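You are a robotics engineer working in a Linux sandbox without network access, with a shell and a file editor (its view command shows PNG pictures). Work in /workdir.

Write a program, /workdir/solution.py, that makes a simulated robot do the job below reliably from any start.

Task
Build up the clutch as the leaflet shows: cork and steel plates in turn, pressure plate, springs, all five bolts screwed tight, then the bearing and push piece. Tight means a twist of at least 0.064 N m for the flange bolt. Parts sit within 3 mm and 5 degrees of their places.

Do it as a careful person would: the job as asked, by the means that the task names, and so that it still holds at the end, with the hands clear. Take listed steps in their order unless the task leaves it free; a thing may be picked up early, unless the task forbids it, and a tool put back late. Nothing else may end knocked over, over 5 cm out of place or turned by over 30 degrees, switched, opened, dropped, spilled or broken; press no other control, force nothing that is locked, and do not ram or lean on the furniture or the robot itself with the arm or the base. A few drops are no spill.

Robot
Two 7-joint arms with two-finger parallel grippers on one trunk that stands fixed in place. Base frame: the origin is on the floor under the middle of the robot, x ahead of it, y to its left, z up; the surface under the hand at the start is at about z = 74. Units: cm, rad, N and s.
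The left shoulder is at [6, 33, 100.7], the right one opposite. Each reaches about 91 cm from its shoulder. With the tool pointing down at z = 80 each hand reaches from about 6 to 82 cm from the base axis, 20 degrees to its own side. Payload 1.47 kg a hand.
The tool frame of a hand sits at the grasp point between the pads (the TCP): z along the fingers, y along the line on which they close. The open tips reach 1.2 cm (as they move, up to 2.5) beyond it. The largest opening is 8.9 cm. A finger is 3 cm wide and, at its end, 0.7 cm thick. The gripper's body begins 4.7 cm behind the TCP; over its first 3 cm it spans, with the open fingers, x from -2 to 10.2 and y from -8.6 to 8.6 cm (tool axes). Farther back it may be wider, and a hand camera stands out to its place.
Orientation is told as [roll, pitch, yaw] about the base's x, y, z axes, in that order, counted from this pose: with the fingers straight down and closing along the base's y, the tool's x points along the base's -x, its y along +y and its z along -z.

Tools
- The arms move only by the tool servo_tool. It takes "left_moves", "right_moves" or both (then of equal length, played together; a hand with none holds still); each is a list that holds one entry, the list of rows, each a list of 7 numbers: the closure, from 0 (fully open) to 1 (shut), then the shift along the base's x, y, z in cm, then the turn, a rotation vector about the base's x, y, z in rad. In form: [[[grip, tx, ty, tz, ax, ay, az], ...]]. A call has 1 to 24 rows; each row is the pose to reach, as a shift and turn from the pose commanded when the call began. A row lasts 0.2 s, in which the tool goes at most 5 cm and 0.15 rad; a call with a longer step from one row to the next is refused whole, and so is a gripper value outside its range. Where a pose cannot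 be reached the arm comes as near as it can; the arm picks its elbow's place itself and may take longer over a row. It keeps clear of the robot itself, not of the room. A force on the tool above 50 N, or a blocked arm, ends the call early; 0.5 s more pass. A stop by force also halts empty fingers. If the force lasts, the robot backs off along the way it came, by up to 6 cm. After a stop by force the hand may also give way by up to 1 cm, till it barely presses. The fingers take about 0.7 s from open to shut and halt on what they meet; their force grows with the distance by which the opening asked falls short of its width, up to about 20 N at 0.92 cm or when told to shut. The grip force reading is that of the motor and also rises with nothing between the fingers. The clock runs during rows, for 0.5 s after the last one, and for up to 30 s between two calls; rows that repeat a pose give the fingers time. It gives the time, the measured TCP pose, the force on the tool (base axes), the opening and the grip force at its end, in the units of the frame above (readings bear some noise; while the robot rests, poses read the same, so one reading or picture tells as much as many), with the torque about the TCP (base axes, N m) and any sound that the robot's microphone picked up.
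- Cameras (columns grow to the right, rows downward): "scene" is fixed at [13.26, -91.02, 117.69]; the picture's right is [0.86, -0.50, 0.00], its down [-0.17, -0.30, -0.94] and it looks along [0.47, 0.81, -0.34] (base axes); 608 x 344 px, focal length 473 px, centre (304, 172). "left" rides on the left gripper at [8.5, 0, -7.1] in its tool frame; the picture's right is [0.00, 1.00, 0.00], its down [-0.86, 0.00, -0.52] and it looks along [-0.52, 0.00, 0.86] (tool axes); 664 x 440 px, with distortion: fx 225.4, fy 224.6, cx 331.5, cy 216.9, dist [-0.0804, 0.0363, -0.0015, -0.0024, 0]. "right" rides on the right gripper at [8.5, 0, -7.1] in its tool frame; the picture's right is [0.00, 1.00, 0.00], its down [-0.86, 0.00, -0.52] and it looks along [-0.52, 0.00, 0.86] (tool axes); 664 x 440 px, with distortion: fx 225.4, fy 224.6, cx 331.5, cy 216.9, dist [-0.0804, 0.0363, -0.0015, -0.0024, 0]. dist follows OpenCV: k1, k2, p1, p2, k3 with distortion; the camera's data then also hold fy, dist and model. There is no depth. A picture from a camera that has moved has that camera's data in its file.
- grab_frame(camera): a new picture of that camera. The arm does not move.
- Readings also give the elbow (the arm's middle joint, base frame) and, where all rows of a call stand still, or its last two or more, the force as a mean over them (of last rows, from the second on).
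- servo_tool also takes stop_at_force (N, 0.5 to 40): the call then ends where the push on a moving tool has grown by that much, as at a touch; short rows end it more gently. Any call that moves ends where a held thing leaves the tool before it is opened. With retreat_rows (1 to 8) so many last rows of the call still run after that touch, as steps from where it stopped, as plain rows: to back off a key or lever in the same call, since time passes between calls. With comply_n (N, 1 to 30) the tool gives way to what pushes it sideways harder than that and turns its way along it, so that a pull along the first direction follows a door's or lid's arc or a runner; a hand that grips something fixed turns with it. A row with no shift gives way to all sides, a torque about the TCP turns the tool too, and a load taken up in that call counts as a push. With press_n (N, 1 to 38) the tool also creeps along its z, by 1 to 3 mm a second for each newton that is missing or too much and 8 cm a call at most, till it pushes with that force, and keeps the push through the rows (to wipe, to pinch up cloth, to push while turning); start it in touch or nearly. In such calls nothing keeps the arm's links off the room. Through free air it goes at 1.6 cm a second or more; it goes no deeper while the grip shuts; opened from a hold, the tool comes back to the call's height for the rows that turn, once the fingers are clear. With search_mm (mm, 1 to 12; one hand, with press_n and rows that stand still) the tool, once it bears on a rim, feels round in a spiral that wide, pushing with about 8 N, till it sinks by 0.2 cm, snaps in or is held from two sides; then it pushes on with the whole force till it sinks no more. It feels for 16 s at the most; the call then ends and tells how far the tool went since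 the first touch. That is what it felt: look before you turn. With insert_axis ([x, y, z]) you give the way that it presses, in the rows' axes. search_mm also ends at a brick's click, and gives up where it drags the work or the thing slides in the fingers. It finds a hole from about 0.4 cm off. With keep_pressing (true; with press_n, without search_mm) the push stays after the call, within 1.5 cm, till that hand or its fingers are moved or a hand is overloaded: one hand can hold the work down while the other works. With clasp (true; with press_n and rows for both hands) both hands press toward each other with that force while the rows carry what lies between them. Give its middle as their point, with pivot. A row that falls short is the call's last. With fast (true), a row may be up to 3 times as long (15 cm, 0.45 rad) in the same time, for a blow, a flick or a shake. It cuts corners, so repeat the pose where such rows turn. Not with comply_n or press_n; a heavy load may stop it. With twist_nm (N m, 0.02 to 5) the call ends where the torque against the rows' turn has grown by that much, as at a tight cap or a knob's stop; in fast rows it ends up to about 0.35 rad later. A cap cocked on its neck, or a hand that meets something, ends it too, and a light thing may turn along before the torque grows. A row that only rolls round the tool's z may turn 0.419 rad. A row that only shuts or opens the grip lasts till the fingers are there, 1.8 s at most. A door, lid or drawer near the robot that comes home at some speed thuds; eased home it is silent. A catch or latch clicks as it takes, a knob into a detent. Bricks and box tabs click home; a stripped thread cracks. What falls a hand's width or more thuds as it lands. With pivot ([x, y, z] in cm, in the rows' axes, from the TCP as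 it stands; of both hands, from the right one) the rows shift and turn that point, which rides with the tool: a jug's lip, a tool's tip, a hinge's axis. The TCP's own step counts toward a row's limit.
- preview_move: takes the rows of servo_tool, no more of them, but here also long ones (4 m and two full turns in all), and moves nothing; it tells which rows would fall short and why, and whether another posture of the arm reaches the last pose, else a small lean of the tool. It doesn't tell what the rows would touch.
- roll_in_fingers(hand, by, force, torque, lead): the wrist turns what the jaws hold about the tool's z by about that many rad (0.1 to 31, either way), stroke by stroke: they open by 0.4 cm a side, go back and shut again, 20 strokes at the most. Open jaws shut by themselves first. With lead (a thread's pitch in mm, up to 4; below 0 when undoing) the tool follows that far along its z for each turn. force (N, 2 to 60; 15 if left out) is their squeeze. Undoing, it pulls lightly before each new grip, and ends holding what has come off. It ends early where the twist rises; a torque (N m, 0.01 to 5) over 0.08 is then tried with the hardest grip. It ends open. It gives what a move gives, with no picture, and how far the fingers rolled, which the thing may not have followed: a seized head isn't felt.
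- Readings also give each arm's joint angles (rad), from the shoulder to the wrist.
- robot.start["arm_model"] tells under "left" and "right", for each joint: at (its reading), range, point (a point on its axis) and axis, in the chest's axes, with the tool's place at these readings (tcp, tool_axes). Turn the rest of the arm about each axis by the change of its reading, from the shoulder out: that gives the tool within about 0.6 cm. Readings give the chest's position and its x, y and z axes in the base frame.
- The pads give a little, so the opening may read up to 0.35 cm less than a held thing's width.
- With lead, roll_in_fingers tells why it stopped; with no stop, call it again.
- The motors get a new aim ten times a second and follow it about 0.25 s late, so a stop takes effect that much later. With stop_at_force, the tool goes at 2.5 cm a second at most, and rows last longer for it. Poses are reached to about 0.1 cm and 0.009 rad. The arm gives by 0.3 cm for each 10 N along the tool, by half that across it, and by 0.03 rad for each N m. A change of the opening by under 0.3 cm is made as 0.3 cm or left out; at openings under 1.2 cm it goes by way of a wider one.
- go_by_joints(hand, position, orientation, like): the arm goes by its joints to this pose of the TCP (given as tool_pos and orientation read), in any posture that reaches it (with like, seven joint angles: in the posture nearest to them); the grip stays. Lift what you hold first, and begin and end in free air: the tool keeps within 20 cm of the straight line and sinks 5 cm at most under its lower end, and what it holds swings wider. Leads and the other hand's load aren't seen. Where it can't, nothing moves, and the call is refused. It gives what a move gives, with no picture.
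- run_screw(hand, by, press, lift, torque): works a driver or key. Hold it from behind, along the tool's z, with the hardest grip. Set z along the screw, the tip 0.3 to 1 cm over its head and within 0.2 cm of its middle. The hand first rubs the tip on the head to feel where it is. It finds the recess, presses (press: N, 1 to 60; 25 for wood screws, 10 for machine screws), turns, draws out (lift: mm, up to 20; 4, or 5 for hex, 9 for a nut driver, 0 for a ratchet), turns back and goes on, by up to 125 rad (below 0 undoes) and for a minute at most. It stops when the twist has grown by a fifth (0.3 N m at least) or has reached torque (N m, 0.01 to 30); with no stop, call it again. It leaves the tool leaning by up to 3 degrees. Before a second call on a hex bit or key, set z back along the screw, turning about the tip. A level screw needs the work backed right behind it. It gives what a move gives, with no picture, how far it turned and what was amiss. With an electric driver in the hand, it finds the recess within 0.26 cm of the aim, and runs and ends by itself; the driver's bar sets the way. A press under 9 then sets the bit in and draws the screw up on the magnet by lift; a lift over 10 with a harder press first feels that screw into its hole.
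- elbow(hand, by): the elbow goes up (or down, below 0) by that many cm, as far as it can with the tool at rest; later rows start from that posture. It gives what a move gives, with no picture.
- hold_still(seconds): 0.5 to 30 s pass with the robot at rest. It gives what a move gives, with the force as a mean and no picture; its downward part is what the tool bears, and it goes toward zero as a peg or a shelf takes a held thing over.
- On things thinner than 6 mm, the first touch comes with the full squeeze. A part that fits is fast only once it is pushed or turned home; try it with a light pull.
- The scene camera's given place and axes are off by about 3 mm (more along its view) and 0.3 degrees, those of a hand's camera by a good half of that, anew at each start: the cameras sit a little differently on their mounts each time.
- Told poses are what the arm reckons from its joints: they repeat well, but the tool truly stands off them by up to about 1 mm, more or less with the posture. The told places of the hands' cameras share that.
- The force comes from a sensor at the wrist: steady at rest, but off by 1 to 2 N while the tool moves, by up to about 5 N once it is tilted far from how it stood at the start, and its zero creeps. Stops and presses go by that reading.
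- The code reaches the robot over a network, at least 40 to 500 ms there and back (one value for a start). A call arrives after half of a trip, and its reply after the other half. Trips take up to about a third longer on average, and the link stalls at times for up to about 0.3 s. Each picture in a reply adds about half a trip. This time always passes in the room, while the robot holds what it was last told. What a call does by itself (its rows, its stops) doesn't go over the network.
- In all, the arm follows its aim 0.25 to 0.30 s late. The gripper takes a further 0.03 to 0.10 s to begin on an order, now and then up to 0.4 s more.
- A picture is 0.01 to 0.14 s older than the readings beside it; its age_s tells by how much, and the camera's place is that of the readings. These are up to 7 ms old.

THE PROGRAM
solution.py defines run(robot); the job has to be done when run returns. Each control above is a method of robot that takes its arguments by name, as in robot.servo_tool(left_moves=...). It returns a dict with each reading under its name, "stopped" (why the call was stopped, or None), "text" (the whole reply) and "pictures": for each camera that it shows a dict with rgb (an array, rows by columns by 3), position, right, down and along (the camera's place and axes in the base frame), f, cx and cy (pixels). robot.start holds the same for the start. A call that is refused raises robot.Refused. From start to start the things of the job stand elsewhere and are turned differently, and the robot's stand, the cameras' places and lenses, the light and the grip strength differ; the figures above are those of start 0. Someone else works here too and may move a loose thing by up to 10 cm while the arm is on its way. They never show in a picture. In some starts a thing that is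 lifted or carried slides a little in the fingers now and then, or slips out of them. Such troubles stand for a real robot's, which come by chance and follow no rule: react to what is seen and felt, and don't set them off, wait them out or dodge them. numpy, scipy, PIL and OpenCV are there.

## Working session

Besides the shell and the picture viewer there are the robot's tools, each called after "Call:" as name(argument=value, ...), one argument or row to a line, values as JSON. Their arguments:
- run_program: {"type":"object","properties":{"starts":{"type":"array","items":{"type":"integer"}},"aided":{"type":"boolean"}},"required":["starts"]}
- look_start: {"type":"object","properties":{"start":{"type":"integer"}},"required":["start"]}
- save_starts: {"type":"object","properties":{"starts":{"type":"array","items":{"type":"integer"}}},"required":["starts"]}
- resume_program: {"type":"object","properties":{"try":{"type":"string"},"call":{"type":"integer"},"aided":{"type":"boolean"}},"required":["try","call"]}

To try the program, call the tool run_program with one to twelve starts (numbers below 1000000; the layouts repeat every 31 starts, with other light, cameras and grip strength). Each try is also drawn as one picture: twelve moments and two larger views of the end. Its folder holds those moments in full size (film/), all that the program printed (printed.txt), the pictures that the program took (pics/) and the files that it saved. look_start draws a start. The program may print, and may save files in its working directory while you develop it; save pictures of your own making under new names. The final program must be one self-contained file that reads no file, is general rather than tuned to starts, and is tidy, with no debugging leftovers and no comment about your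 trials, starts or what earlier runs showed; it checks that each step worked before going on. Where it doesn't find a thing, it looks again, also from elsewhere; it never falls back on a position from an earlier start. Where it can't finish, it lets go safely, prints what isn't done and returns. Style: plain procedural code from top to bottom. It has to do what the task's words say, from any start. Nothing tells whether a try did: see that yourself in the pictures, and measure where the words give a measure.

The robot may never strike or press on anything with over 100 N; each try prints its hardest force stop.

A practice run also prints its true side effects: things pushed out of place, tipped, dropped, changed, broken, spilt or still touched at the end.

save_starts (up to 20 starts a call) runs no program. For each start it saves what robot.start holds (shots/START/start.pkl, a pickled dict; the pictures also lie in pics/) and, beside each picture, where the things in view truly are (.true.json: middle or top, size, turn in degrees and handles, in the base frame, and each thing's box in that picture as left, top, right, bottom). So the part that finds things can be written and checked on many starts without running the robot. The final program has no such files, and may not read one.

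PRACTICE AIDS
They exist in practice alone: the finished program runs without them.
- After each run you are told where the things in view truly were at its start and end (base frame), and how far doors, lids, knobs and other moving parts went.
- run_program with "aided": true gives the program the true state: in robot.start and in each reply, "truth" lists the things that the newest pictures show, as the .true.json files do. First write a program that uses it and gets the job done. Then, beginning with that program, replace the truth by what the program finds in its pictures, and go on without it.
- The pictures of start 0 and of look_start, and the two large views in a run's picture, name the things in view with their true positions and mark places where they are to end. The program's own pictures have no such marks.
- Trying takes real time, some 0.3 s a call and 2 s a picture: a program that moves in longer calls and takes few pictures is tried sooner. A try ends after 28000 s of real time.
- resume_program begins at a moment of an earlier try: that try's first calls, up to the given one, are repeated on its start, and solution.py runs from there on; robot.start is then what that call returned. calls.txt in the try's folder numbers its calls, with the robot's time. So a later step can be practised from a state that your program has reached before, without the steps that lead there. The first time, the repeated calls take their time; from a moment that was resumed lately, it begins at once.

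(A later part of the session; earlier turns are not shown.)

```bash
cd /workdir; cut -c1-170 runs/016_start5/log.txt | head -150
```

```text
37 calibrate right [0.0, 0.15, -0.24] [0.18, 0.26, 0.11] [61.6, 5.1, 74.0] 0.1 0.31 4
41    contorted left [0.52, -0.87, -0.71, 2.56, -0.54, 1.36, -1.4] [-0.38, -0.64, 0.0, 2.59, -0.0, 1.19, -1.92]
48 calibrate left [-0.08, 0.08, 0.34] [-0.01, -0.01, 0.05] [61.53, 5.0, 74.0] -0.08 0.27 3
48 SURVEY pla[73, -14] ste[54, -29] ste[82, -32] ste[54, -13] cor[67, 26] cor[51, 26] cor[67, 42] cor[51, 42] spr[59, 13] spr[50, -3] spr[52, 33] spr[59, 39] spr[51, 26] 
48 == STEP 0 cork
48 TRY cork [67.25, 26.22, 75.54] 0
59  hover cork [67.2, 26.18, 75.46] tilt 0 yaw 9 fit 0.74 pic 13 TRUTH [-0.0, 0.02, 0.04] yaw -35 tilt 0
59  grip left fit seat lean 0.00 cost 0.0 open 3.1 [67.39, 20.73, 77.49]
63  shut short 0.0 gap 2.04 of 1.8 [-0.08, 0.06, -0.02] [0.1, 0.1, 0.4]
65   expected cork [67.21, 26.22, 79.02] tilt 0 yaw 9 fit 1.00 pic 14 TRUTH [-0.01, -0.02, 0.08] yaw -36 tilt 0
65   measured cork [67.16, 26.24, 78.97] tilt 0 yaw 8 fit 0.77 pic 14 TRUTH [0.04, -0.04, 0.13] yaw -36 tilt 0
69   expected cork [61.52, 5.06, 84.23] tilt 0 yaw 0 fit 1.00 pic 15 TRUTH [-0.02, -0.06, 0.17] yaw -45 tilt 0
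69   measured cork [61.46, 5.02, 84.25] tilt 0 yaw 0 fit 0.72 pic 15 TRUTH [0.04, -0.02, 0.15] yaw -45 tilt 0
69   posts [0, 1, 2, 4] [-0.04, -0.09, 0.0] [-0.03, -0.05, 0.0]
69  seat left [60.86, -0.42, 83.22] entry 82.88 lean 0.01 q7 0.3
72   lowered 0.0 [0.02, -0.05, -0.05]
75  done cork [61.57, 5.05, 79.0] tilt 0 yaw 0 fit 1.00 pic 16 TRUTH [-0.07, -0.05, -0.9] yaw -45 tilt 0
75 == STEP 1 steel
75 TRY steel [53.95, -12.93, 75.38] 0
78  hover steel [53.67, -13.13, 75.28] tilt 0 yaw 10 fit 0.75 pic 17 TRUTH [0.13, 0.13, 0.22] yaw -80 tilt 0
78  grip left fit seat lean 0.00 cost 0.0 open 2.9 [53.85, -8.04, 77.35]
83  shut short 0.0 gap 1.59 of 1.6 [-0.04, -0.08, 0.01] [0.0, -0.4, 0.8]
85   expected steel [53.72, -13.14, 78.73] tilt 0 yaw 10 fit 1.00 pic 18 TRUTH [0.28, 0.14, 0.17] yaw -77 tilt 0
85   measured steel [53.91, -13.11, 78.71] tilt 0 yaw 12 fit 0.58 pic 18 TRUTH [0.09, 0.11, 0.19] yaw -77 tilt 0
88   expected steel [61.58, 4.9, 84.22] tilt 0 yaw 29 fit 1.00 pic 19 TRUTH [0.12, 0.1, 0.08] yaw -60 tilt 0
88   measured steel [61.57, 4.9, 84.17] tilt 0 yaw 29 fit 0.72 pic 19 TRUTH [0.13, 0.1, 0.13] yaw -60 tilt 0
88   posts [0, 1, 3, 4] [-0.06, -0.06, 0.0] [-0.03, -0.05, 0.0]
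88  seat left [60.02, 9.78, 83.23] entry 82.9 lean 0.00 q7 0.5
93    stopped: stopped in row 8 (left hand): the force on the tool changed by as much as was asked; the commanded p
93   lowered 0.18 [0.08, -0.02, 0.01]
96  done steel [61.57, 5.05, 79.0] tilt 0 yaw 0 fit 1.00 pic 20 TRUTH [-0.07, -0.05, -0.6] yaw -60 tilt 0
96 == STEP 2 cork
96 TRY cork [51.34, 25.76, 75.49] 0
98  hover cork [51.31, 25.74, 75.5] tilt 0 yaw 1 fit 0.81 pic 21 TRUTH [-0.01, -0.04, 0.0] yaw -88 tilt 0
98  grip left fit seat lean 0.00 cost 0.0 open 3.1 [51.5, 20.29, 77.53]
101  shut short 0.0 gap 2.0 of 1.8 [0.03, -0.09, -0.0] [-0.1, -0.1, 0.7]
103   expected cork [51.32, 25.81, 78.98] tilt 0 yaw 1 fit 1.00 pic 22 TRUTH [-0.02, -0.01, 0.02] yaw -88 tilt 0
103   measured cork [51.33, 25.87, 78.97] tilt 0 yaw 1 fit 0.73 pic 22 TRUTH [-0.03, -0.07, 0.03] yaw -88 tilt 0
108   expected cork [61.57, 4.95, 84.29] tilt 0 yaw -89 fit 1.00 pic 23 TRUTH [0.03, 0.05, 0.11] yaw -180 tilt 0
108   measured cork [61.6, 5.03, 84.28] tilt 0 yaw -89 fit 0.73 pic 23 TRUTH [0.0, -0.03, 0.12] yaw -180 tilt 0
108   posts [0, 1, 3, 4] [-0.11, -0.08, 0.0] [-0.03, -0.05, 0.0]
108  seat left [55.92, 4.85, 83.21] entry 82.92 lean 0.00 q7 -1.1
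112   lowered 0.0 [0.01, 0.02, -0.16]
114  done cork [61.57, 5.05, 79.0] tilt 0 yaw 0 fit 1.00 pic 24 TRUTH [-0.07, -0.05, -0.4] yaw -180 tilt 0
114 == STEP 3 steel
114 TRY steel [82.23, -31.79, 75.5] 0
121  hover steel [82.17, -31.92, 75.29] tilt 0 yaw -11 fit 0.82 pic 25 TRUTH [-0.17, 0.02, 0.21] yaw -42 tilt 0
124  hover steel [81.94, -31.65, 75.23] tilt 0 yaw -11 fit 0.80 pic 26 TRUTH [0.06, -0.25, 0.27] yaw -42 tilt 0
124  grip right fit seat lean 0.14 cost 0.4 open 2.9 [81.06, -36.69, 77.29]
133  shut short 0.0 gap 1.59 of 1.6 [-0.02, 0.04, -0.03] [0.4, 0.0, 0.5]
135   expected steel [81.93, -31.64, 78.73] tilt 0 yaw -11 fit 1.00 pic 27 TRUTH [0.07, -0.06, 0.27] yaw -42 tilt 0
135   measured steel [81.92, -31.47, 78.79] tilt 0 yaw -11 fit 0.81 pic 27 TRUTH [0.08, -0.23, 0.21] yaw -42 tilt 0
140   expected steel [61.59, 4.98, 84.44] tilt 0 yaw -30 fit 1.00 pic 28 TRUTH [0.01, -0.18, 0.16] yaw -60 tilt 0
140   measured steel [61.56, 5.1, 84.38] tilt 0 yaw -30 fit 0.85 pic 28 TRUTH [0.04, -0.3, 0.22] yaw -60 tilt 0
140   posts [0, 1, 2, 4] [-0.02, 0.09, 0.0] [0.03, 0.05, 0.0]
140  seat right [59.09, 0.38, 83.42] entry 82.79 lean 0.14 q7 1.2
146    stopped: stopped in row 8 (right hand): the force on the tool changed by as much as was asked; the commanded 
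146   lowered 0.14 [0.05, -0.01, -0.02]
148  done steel [61.57, 5.05, 79.0] tilt 0 yaw 0 fit 1.00 pic 29 TRUTH [0.03, -0.05, -0.2] yaw -60 tilt 0
148 == STEP 4 cork
148 TRY cork [66.9, 42.2, 75.5] 0
156  hover cork [66.83, 42.09, 75.48] tilt 0 yaw -10 fit 0.81 pic 30 TRUTH [-0.03, 0.11, 0.02] yaw -10 tilt 0
156  grip left fit seat lean 0.00 cost 0.0 open 3.1 [67.02, 47.54, 77.52]
160  shut short 0.0 gap 2.04 of 1.8 [-0.02, -0.0, 0.02] [0.0, -0.1, 0.3]
162   expected cork [66.79, 42.09, 78.91] tilt 0 yaw -10 fit 1.00 pic 31 TRUTH [0.01, 0.01, 0.09] yaw -11 tilt 0
162   measured cork [66.82, 42.08, 78.93] tilt 0 yaw -10 fit 0.70 pic 31 TRUTH [-0.02, 0.02, 0.07] yaw -11 tilt 0
168   expected cork [61.57, 4.98, 84.18] tilt 0 yaw -135 fit 1.00 pic 32 TRUTH [0.03, 0.02, 0.02] yaw -135 tilt 0
168   measured cork [61.64, 5.04, 84.12] tilt 0 yaw -135 fit 0.72 pic 32 TRUTH [-0.04, -0.04, 0.08] yaw -135 tilt 0
168   posts [1, 2, 3, 4] [-0.06, -0.06, 0.0] [-0.03, -0.05, 0.0]
168  seat left [65.83, 1.7, 83.23] entry 83.02 lean 0.01 q7 -1.7
175   lowered 0.0 [0.09, 0.06, -0.07]
178  done cork [61.57, 5.05, 79.0] tilt 0 yaw 0 fit 1.00 pic 33 TRUTH [-0.07, -0.15, 0.1] yaw -135 tilt 0
178 == STEP 5 steel
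178 TRY steel [53.76, -28.94, 75.54] 0
184  hover steel [53.54, -28.87, 75.29] tilt 0 yaw 2 fit 0.80 pic 34 TRUTH [0.06, -0.13, 0.21] yaw -58 tilt 0
184  grip right fit seat lean 0.00 cost 0.0 open 2.9 [53.72, -33.97, 77.38]
188  shut short 0.0 gap 1.56 of 1.6 [0.01, -0.02, 0.02] [0.7, 0.0, 0.5]
190   expected steel [53.57, -28.88, 78.73] tilt 0 yaw 2 fit 1.00 pic 35 TRUTH [0.03, -0.02, 0.17] yaw -58 tilt 0
190   measured steel [53.55, -28.74, 78.77] tilt 0 yaw 2 fit 0.82 pic 35 TRUTH [0.05, -0.16, 0.13] yaw -58 tilt 0
194   expected steel [61.64, 5.14, 84.23] tilt 0 yaw 59 fit 1.00 pic 36 TRUTH [0.16, -0.04, 0.17] yaw 0 tilt 0
194   measured steel [61.72, 5.08, 84.17] tilt 0 yaw 59 fit 0.76 pic 36 TRUTH [0.08, 0.02, 0.23] yaw 0 tilt 0
194   posts [0, 1, 2, 3] [0.01, 0.01, 0.0] [0.03, 0.05, 0.0]
194  seat right [66.04, 2.46, 83.23] entry 82.9 lean 0.00 q7 -0.4
201   lowered 0.0 [-0.02, -0.03, 0.01]
203  done steel [61.57, 5.05, 79.0] tilt 0 yaw 0 fit 1.00 pic 37 TRUTH [0.03, -0.05, -0.2] yaw -60 tilt 0
203 == STEP 6 cork
203 TRY cork [50.91, 41.77, 75.52] 0
211  hover cork [50.85, 41.71, 75.49] tilt 0 yaw -17 fit 0.77 pic 38 TRUTH [-0.05, -0.01, 0.01] yaw -62 tilt 0
211  grip left fit seat lean 0.00 cost 0.0 open 3.1 [50.66, 47.16, 77.52]
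215  shut short 0.0 gap 1.44 of 1.8 [0.02, -0.02, -0.06] [0.2, 0.0, 0.0]
217   expected cork [50.83, 41.73, 79.08] tilt 0 yaw -17 fit 1.00 pic 39 TRUTH [-0.13, 0.27, 0.02] yaw -64 tilt 0
217   measured cork [50.73, 41.96, 79.04] tilt 0 yaw -19 fit 0.67 pic 39 TRUTH [-0.03, 0.04, 0.06] yaw -64 tilt 0
221   expected cork [61.54, 4.98, 84.24] tilt 0 yaw 0 fit 1.00 pic 40 TRUTH [-0.04, 0.02, 0.06] yaw -45 tilt 0
221   measured cork [61.55, 4.95, 84.21] tilt 0 yaw 0 fit 0.68 pic 40 TRUTH [-0.05, 0.05, 0.09] yaw -45 tilt 0
221   posts [0, 1, 3, 4] [-0.07, -0.07, 0.0] [-0.03, -0.05, 0.0]
221  seat left [59.75, 9.89, 83.23] entry 82.98 lean 0.00 q7 0.8
225    stopped: stopped in row 8 (left hand): the force on the tool changed by as much as was asked; the commanded p
225   lowered 0.14 [-0.03, 0.02, -0.01]
228  done cork [61.57, 5.05, 79.0] tilt 0 yaw 0 fit 1.00 pic 41 TRUTH [-0.07, -0.15, 0.1] yaw -135 tilt 0
228 == STEP 7 plate
228 TRY plate [73.47, -14.5, 75.55] 0
236  hover plate [73.43, -14.54, 75.6] tilt 0 yaw 4 fit 0.90 pic 42 TRUTH [-0.13, -0.06, -0.0] yaw -85 tilt 0
236  grip right fit seat lean 0.00 cost 0.0 open 4.4 [73.42, -14.54, 78.81]
241  shut short 0.0 gap 3.16 of 3.1 [-0.02, -0.04, 0.06] [0.3, 0.0, 0.4]
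243   expected plate [73.43, -14.53, 79.06] tilt 0 yaw 4 fit 1.00 pic 43 TRUTH [-0.03, -0.07, -0.06] yaw -85 tilt 0
243   measured plate [73.54, -14.6, 79.04] tilt 0 yaw 4 fit 0.95 pic 43 TRUTH [-0.14, 0.0, -0.04] yaw -85 tilt 0
248   expected plate [61.53, 5.11, 85.54] tilt 0 yaw 0 fit 1.00 pic 44 TRUTH [-0.13, -0.01, 0.06] yaw -90 tilt 0
248   measured plate [61.54, 5.18, 85.53] tilt 0 yaw 0 fit 0.91 pic 44 TRUTH [-0.14, -0.08, 0.07] yaw -90 tilt 0
248   posts [] [0.03, 0.05, 0.0] [0.03, 0.05, 0.0]
248  seat right [61.5, 5.06, 85.21] entry 87.55 lean 0.01 q7 -0.8
255   feel [0.0, 0.0] depth 2.33 short 0.0 [0.0, 0.1, -1.3]
257  done plate [61.57, 5.05, 80.7] tilt 0 yaw 0 fit 1.00 pic 45 TRUTH [-0.07, -0.05, 0.0] yaw -90 tilt 0
257 == STEP 8 spring
278 SURVEY spr[59, 39] spr[50, -3] spr[59, 13] spr[52, 33] spr[51, 26] bol[74, 9] pus[82, 1] bol[49, 12] bol[74, -3] bea[76, 35] bol[74, 5] bol[74, 1] bea[93, -15]
278 TRY spring [58.94, 13.18, 76.4] 0
291  seen spring [58.96, 13.2, 76.4] tilt 0 yaw 0 fit 0.88 pic 54 TRUTH [-0.06, -0.1, -0.0] yaw -64 tilt 0
296  hover spring [58.96, 13.2, 76.4] tilt 0 yaw 0 fit 0.87 pic 55 TRUTH [-0.06, -0.1, -0.0] yaw -64 tilt 0
296  grip left fit seat lean 0.00 cost 1.0 open 2.8 [58.96, 14.0, 79.63]
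302  shut short 0.0 gap 1.48 of 1.5 [-0.03, 0.05, -0.05] [-0.1, 0.1, 0.4]
308   expected spring [64.37, 4.95, 85.55] tilt 0 yaw -80 fit 1.00 pic 56 TRUTH [-0.07, 0.05, -0.05] yaw -146 tilt 0
308   measured spring [63.18, 4.72, 85.53] tilt 1 yaw -80 fit 0.38 pic 56 TRUTH [1.12, 0.28, -0.03] yaw -146 tilt 0
308   posts [1, 2, 3, 4] [-0.08, -0.03, 0.0] [-0.03, -0.05, 0.0]
308  seat left [65.17, 5.17, 84.07] entry 87.42 lean 0.00 q7 -2.5
315    stopped: stopped in row 7 (left hand): the force on the tool changed by as much as was asked; the commanded p
315   feel [0.0, 0.0] depth 0.13 short 3.22 [0.3, -0.2, 0.0]
327   feel [0.14, 0.0] depth 3.33 short 0.0 [-0.4, -0.6, 0.1]
330  done spring [64.42, 5.05, 80.9] tilt 0 yaw 0 fit 1.00 pic 57 TRUTH [-0.02, -0.05, 0.0] yaw -146 tilt 0
330 == STEP 9 spring
330 TRY spring [59.07, 38.68, 75.6] 0
337  seen spring [59.05, 38.66, 75.6] tilt 0 yaw 0 fit 0.89 pic 59 TRUTH [-0.05, 0.04, 0.0] yaw 174 tilt 0
339  hover spring [59.05, 38.67, 75.6] tilt 0 yaw 0 fit 0.91 pic 60 TRUTH [-0.05, 0.03, 0.0] yaw 174 tilt 0
339  grip left fit seat lean 0.00 cost 0.0 open 2.8 [59.05, 38.67, 78.83]
344  shut short 0.0 gap 1.52 of 1.5 [-0.06, -0.1, 0.03] [0.1, -0.1, 0.0]
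350   expected spring [62.41, 7.75, 85.58] tilt 0 yaw -40 fit 1.00 pic 61 TRUTH [-0.11, 0.05, 0.02] yaw 135 tilt 1
350   measured spring [62.41, 7.75, 85.58] tilt 0 yaw -40 fit 1.00 pic 61 TRUTH [-0.11, 0.05, 0.02] yaw 135 tilt 1
350   posts [0, 3, 4] [-0.04, -0.09, 0.0] [-0.03, -0.05, 0.0]
350  seat left [62.33, 7.69, 84.93] entry 87.47 lean 0.00 q7 0.2
357   feel [0.0, 0.0] depth 2.5 short 0.0 [0.2, -0.3, 0.0]
359  done spring [62.45, 7.76, 80.9] tilt 0 yaw 0 fit 1.00 pic 62 TRUTH [-0.05, -0.06, 0.0] yaw 142 tilt 0
359 == STEP 10 spring
359 TRY spring [52.14, 33.28, 76.1] 0
366  seen spring [52.09, 33.28, 76.1] tilt 0 yaw 0 fit 0.89 pic 64 TRUTH [0.01, 0.02, 0.0] yaw 130 tilt 0
369  hover spring [52.1, 33.29, 76.1] tilt 0 yaw 0 fit 0.91 pic 65 TRUTH [-0.0, 0.01, 0.0] yaw 130 tilt 0
369  grip left fit seat lean 0.00 cost 0.0 open 2.8 [52.1, 33.29, 79.33]
375  shut short 0.0 gap 1.52 of 1.5 [0.04, 0.0, 0.0] [-0.2, -0.2, 0.4]
380   expected spring [59.23, 6.61, 85.55] tilt 0 yaw -19 fit 1.00 pic 66 TRUTH [-0.03, -0.01, -0.05] yaw 111 tilt 1
380   measured spring [59.23, 6.61, 85.55] tilt 0 yaw -19 fit 1.00 pic 66 TRUTH [-0.03, -0.01, -0.05] yaw 111 tilt 1
380   posts [3, 4] [-0.05, -0.04, 0.0] [-0.03, -0.05, 0.0]
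380  seat left [59.23, 6.69, 84.93] entry 87.44 lean 0.00 q7 -2.5
390   feel [0.0, 0.0] depth 2.54 short 0.0 [0.1, -0.2, 0.2]
```

```bash
cd /workdir; wc -l dev/*.py | tail -40; cat dev/build.sh
```

```text
   217 dev/a_motion.py
    75 dev/b_views.py
    59 dev/base.py
   509 dev/c_find.py
    11 dev/d1.py
   290 dev/d_plan.py
    38 dev/dv.py
    37 dev/e1.py
    44 dev/e2.py
    28 dev/e3.py
    20 dev/e4.py
    40 dev/e5.py
    39 dev/e6.py
    66 dev/e7.py
   430 dev/e_job.py
    21 dev/kin.py
    86 dev/m1.py
     9 dev/show.py
    23 dev/t1.py
    31 dev/t10.py
    11 dev/t11.py
    14 dev/t12.py
    19 dev/t13.py
    28 dev/t14.py
    18 dev/t15.py
    20 dev/t2.py
     7 dev/t3.py
    10 dev/t4.py
    25 dev/t5.py
    19 dev/t6.py
     9 dev/t7.py
    14 dev/t8.py
     5 dev/t9.py
    44 dev/util.py
    59 dev/v1.py
  2375 total
#!/bin/sh
# usage: build.sh [final | extra.py]
cd /workdir/dev
if [ "$1" = final ]; then cat a_motion.py b_views.py c_find.py d_plan.py e_job.py | grep -v '#D$' > ../solution.py
else cat a_motion.py b_views.py c_find.py d_plan.py e_job.py $1 > ../solution.py; fi
python -m py_compile ../solution.py; wc -l ../solution.py; python -m pyflakes ../solution.py 2>/dev/null
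```

```bash
cd /workdir; cat dev/a_motion.py dev/b_views.py
```

```text
import pickle, sys  #D
from functools import lru_cache
from itertools import combinations, product
from types import SimpleNamespace as Record

import cv2
import numpy as np
from scipy.ndimage import gaussian_filter1d
from scipy.optimize import least_squares
from scipy.spatial.transform import Rotation

# Lengths are in cm, angles in rad, forces in N.
PI = np.pi
UP = np.array([0., 0., 1.])
POINTING_DOWN = np.diag([-1., 1., -1.])
SIDE = {'left': 1, 'right': -1}
OTHER = {'left': 'right', 'right': 'left'}
WIDEST = 8.88
CAMERA_AT = np.array([8.5, 0., -7.1])
CAMERA_LOOKS = np.array([-.52, 0., .854])

world = Record()
def log(*a):  #D
    open('log.txt', 'a').write('%.0f ' % world.readings.get('time', 0) + ' '.join(str(np.round(x, 2).tolist()) if isinstance(x, (np.ndarray, float)) else str(x) for x in a) + '\n')  #D


class Setback(Exception):
    """A step has not worked out; the job looks again and has another go."""


# ---------------------------------------------------------------- geometry

def norm(v):
    return np.linalg.norm(v, axis=-1)


def unit(v):
    return v / np.maximum(norm(v), 1e-9)[..., None]


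def turn(vector):
    return cv2.Rodrigues(np.asarray(vector, float))[0]


def turn_z(angle):
    return turn(UP * angle)


def turn_vector(R):
    return Rotation.from_matrix(R).as_rotvec()


def angle_between(R, Q):
    return np.arccos(np.clip(((R * Q).sum() - 1) / 2, -1, 1))


def turn_onto(a, b):
    """The shortest turn that takes direction a to direction b."""
    across = np.cross(a, b)
    return turn(unit(across) * np.arctan2(norm(across), a @ b) if norm(across) > 1e-9 else [PI * (a @ b < 0), 0, 0])


def polar(angle, radius=1.):
    return np.stack([radius * np.cos(angle), radius * np.sin(angle), 0. * angle], -1)


def heading(v):
    return np.arctan2(v[..., 1], v[..., 0])


def wrap(angle, period=2 * PI):
    return (angle + period / 2) % period - period / 2


def level(v):
    return v * [1, 1, 0]


def frame(x, z):
    """Axes (as columns) with the given z and with x as near to the given one as can be."""
    z = unit(np.asarray(z, float))
    y = unit(np.cross(z, x))
    return np.stack([np.cross(y, z), y, z], -1)


# ---------------------------------------------------------------- arms

def call(control, **arguments):
    reply = getattr(world.robot, control)(**arguments)
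    world.readings.update(reply)
    if reply.get('stopped'): log('   stopped:', reply['stopped'][:100])  #D
    if 'heard' in reply['text']: log('   HEARD', [l for l in reply['text'].split('\n') if 'heard' in l])  #D
    return reply


def pose(hand):
    angles = world.readings[hand + '_orientation']
    return np.array(world.readings[hand + '_tool_pos']), Rotation.from_euler('xyz', angles).as_matrix() @ POINTING_DOWN


def gap(hand):
    return world.readings[hand + '_finger_gap']


def joints(hand):
    return np.array(world.readings[hand + '_joint angles'])


def tip_reach(opening):
    """How far the finger tips stand beyond the TCP."""
    return np.interp(opening, [0, 1.8, 3.6, 5.3, 7, 8.9], [2.48, 2.54, 2.48, 2.28, 1.9, 1.26])


def shoulder(hand):
    return np.array(world.arms[hand]['point'][0]) + world.chest


def forward_kinematics(hand, q):
    arm = world.arms[hand]
    R, shift, points, axes = np.eye(3), world.chest, [], []
    for point, axis, angle in zip(arm['point'], arm['axis'], q - arm['at']):
        points.append(R @ point + shift)
        axes.append(R @ axis)
        step = turn(axes[-1] * angle)
        R, shift = step @ R, step @ (shift - points[-1]) + points[-1]
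    return R @ arm['tcp'] + shift, R @ np.transpose(arm['tool_axes']), np.array(points), np.array(axes)


def posture(hand, p, R):
    """Elbow-up joint angles for a tool pose, or None where the arm does not reach it with ease."""
    if norm(p - 20 * R[:, 2] - shoulder(hand)) > 73:
        return None
    q = np.array([-SIDE[hand] * heading(p - shoulder(hand)), .4, 0, 1.6, 0, 1.2, 0])
    _, Q, _, axes = forward_kinematics(hand, q)
    rest = Q.T @ R
    q[6] = np.arctan2(rest[1, 0] - rest[0, 1], rest[0, 0] + rest[1, 1]) * np.sign(axes[6] @ Q[:, 2])
    share = np.array([1, 1, .1, 1, 1, 1, 1])
    for _ in range(30):
        x, Q, points, axes = forward_kinematics(hand, q)
        error = np.r_[(p - x) / 30, turn_vector(R @ Q.T)]
        if norm(error) < 1e-3:
            low, high = np.transpose(world.arms[hand]['range'])
            margin = np.array([.1, .1, .1, .5, .1, .1, .3])
            return q if (q > low + margin).all() and (q < high - np.minimum(margin, .3)).all() else None
        J = np.vstack([np.cross(axes, x - points).T / 30, axes.T]) * share
        step = J.T @ np.linalg.solve(J @ J.T + 1e-4 * np.eye(6), error) * share
        q = q + step * min(1, .4 / max(abs(step).max(), 1e-9))
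        q[6] = wrap(q[6])
    return None


def follow(hand, poses, **options):
    """Plays a list of tool poses, one a row, in as few calls as the limits allow."""
    while poses:
        p0, R0 = pose(hand)
        rows = []
        while poses and len(rows) < 24 and (not rows or norm(np.array(rows[-1][4:])) < 2.6):
            p, R = poses.pop(0)
            rows.append([world.closure[hand], *map(float, p - p0), *map(float, turn_vector(R @ R0.T))])
        reply = call('servo_tool', **{hand + '_moves': [rows]}, **options)
        if reply['stopped']:
            break
    return reply


def move(hand, p=None, R=None, opening=None, step=4., rest=0, **options):
    """A straight move of the tool, with the fingers going to an opening on the way."""
    p0, R0 = pose(hand)
    shift = np.zeros(3) if p is None else p - p0
    swing = np.zeros(3) if R is None else turn_vector(R @ R0.T)
    if opening is not None:
        world.closure[hand] = float(np.clip(1 - opening / WIDEST, 0, 1))
    count = int(max(1, np.ceil(norm(shift) / step), np.ceil(norm(swing) / .13)))
    shares = [*np.linspace(0, 1, count + 1)[1:], *[1.] * rest]
    return follow(hand, [(p0 + s * shift, turn(s * swing) @ R0) for s in shares], **options)


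def settle(hand, p, R, within=.05):
    """Works off what the arm has left of a move."""
    for _ in range(4):
        p0, R0 = pose(hand)
        swing = turn_vector(R @ R0.T)
        if norm(p - p0) < within and norm(swing) < .008:
            break
        gain = 1 if norm(p - p0) > .3 else .65
        move(hand, p0 + gain * (p - p0), turn(gain * swing) @ R0)


def go_by_joints(hand, p, R):
    angles = Rotation.from_matrix(R @ POINTING_DOWN).as_euler('xyz')
    q = posture(hand, p, R)
    try:
        call('go_by_joints', hand=hand, position=p.tolist(), orientation=angles.tolist(),
             like=(joints(hand) if q is None else q).tolist())
    except world.robot.Refused:
        log('   REFUSED go_by_joints', hand, p)  #D
        return False
    return True


def swing_path(hand, p, R, pace):
    """Tool poses on a straight line to p, turning as the joints would, so that the wrist does not wind up."""
    (p0, R0), q0, q1 = pose(hand), joints(hand), posture(hand, p, R)
    if q1 is None:
        raise Setback('a place is out of reach')
    shares = np.linspace(0, 1, 25)
    turns = [R0, *(forward_kinematics(hand, q0 + s * (q1 - q0))[1] for s in shares[1:-1]), R]
    if angle_between(R0, R) < .5 and abs(q1[6] - q0[6]) < 2:
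        turns = [turn(s * turn_vector(R @ R0.T)) @ R0 for s in shares]
    steps = [turn_vector(b @ a.T) for a, b in zip(turns, turns[1:])]
    count = int(np.ceil(max(norm(p - p0) / 3.3, 24 * norm(np.array(steps)).max() / .115) / pace)) + 1
    path = []
    for s in np.linspace(0, 1, count + 1)[1:]:
        s = (s + s * s * (3 - 2 * s)) / 2
        k = min(int(24 * s), 23)
        path.append((p0 + s * (p - p0), turn((24 * s - k) * steps[k]) @ turns[k]))
    return path


# ---------------------------------------------------------------- pictures

# Each material's log(R/G) and log(B/G) against the bench mat's, and their spreads.
MATERIALS = {'mat': (0, 0, .065, .065), 'grey': (.29, .1, .085, .11), 'blue': (-.15, .6, .17, .16),
             'wood': (.56, -.24, .12, .09), 'red': (1., .08, .22, .13)}

# The hand as boxes in tool axes: x from and to, y from and to, z from and to.
# A finger's y counts from its pad and its z from its tip.
FINGER_BOXES = [(-1.5, 1.5, 0, .7, -4.7, 0), (-.95, .95, .7, 1.35, -4.7, -1.3), (-1., 1., 0, 2.6, -6.5, -3.6)]


def corners(box):
    return np.array([[x, y, z] for x in box[:2] for y in box[2:4] for z in box[4:]], float)


def on_finger(points, sign, opening):
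    return (points + [0, opening / 2, tip_reach(opening)]) * [1, sign, 1]


def aim(view, correction):
    """Places a view's camera: where it is told to be, plus a shift and a turn in its own axes."""
    told = np.array([view.told[axis] for axis in ('right', 'down', 'along')]).T
    view.origin = view.told['position'] + told @ correction[:3]
    view.axes = told @ turn(correction[3:])


def project(view, points):
    local = (points - view.origin) @ view.axes
    x, y = (local[..., k] / np.maximum(local[..., 2], .5) for k in (0, 1))
    k1, k2, p1, p2, k3 = view.told['dist']
    r = np.minimum(x * x + y * y, 4)
    gain = 1 + r * (k1 + r * (k2 + r * k3))
    u = view.told['f'] * (x * gain + 2 * p1 * x * y + p2 * (r + 2 * x * x)) + view.told['cx']
    v = view.told['fy'] * (y * gain + p1 * (r + 2 * y * y) + 2 * p2 * x * y) + view.told['cy']
    return np.stack([u, np.where(local[..., 2] > .5, v, -999)], -1)


def sample(image, pixels):
    """The image's values at the pixels; zero outside of it."""
    grid = pixels.reshape(-1, pixels.shape[-2], 2).astype(np.float32)
    values = cv2.remap(image, grid, None, cv2.INTER_LINEAR)
    return values.reshape(*pixels.shape[:-1], *image.shape[2:]).astype(np.float32)


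def paint_hull(view, mask, points):
    pixels = project(view, points)
    if (pixels[:, 1] > -999).all():
        cv2.fillConvexPoly(mask, cv2.convexHull(np.round(pixels * 8).astype(np.int32)), 1, shift=3)


def make_view(hand, picture, tool, opening):
    """A picture with its camera, the pixels that the hand leaves free, and each material's share of every pixel."""
    view = Record(hand=hand, rgb=picture['rgb'], told={k: v for k, v in picture.items() if k != 'rgb'}, tool=tool)
    aim(view, world.correction[hand])
    hidden = np.zeros(view.rgb.shape[:2], np.uint8)
    hidden[364:] = 1
    for box in FINGER_BOXES:
        for sign in (-1, 1):
            paint_hull(view, hidden, on_finger(corners(box), sign, opening) @ tool[1].T + tool[0])
    view.free = 1 - cv2.dilate(hidden, np.ones((5, 5), np.uint8))
    rgb = cv2.GaussianBlur(view.rgb.astype(np.float32), (0, 0), .8) + 4
    red, blue, light = np.log(rgb[..., 0] / rgb[..., 1]), np.log(rgb[..., 2] / rgb[..., 1]), rgb.mean(2)
    greenish = (red < -.15) & (blue < .08) & (view.free > 0)
    if greenish.sum() > 3000:
        world.mat_colour[hand] = [np.median(x[greenish]) for x in (red, blue, light)]
    red0, blue0, light0 = world.mat_colour[hand]
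    noise = (1.5 / light) ** 2
    odds = {name: np.exp(-.5 * np.minimum((red - red0 - a) ** 2 / (sa * sa + noise) + (blue - blue0 - b) ** 2 / (sb * sb + noise), 80))
            for name, (a, b, sa, sb) in MATERIALS.items()}
    total = sum(odds.values())
    view.share = {name: (255 * odd / total).astype(np.uint8) for name, odd in odds.items()}
    view.share['dark'] = (view.share['grey'] * np.clip(3 - 2 * light / light0, 0, 1)).astype(np.uint8)
    return view
```

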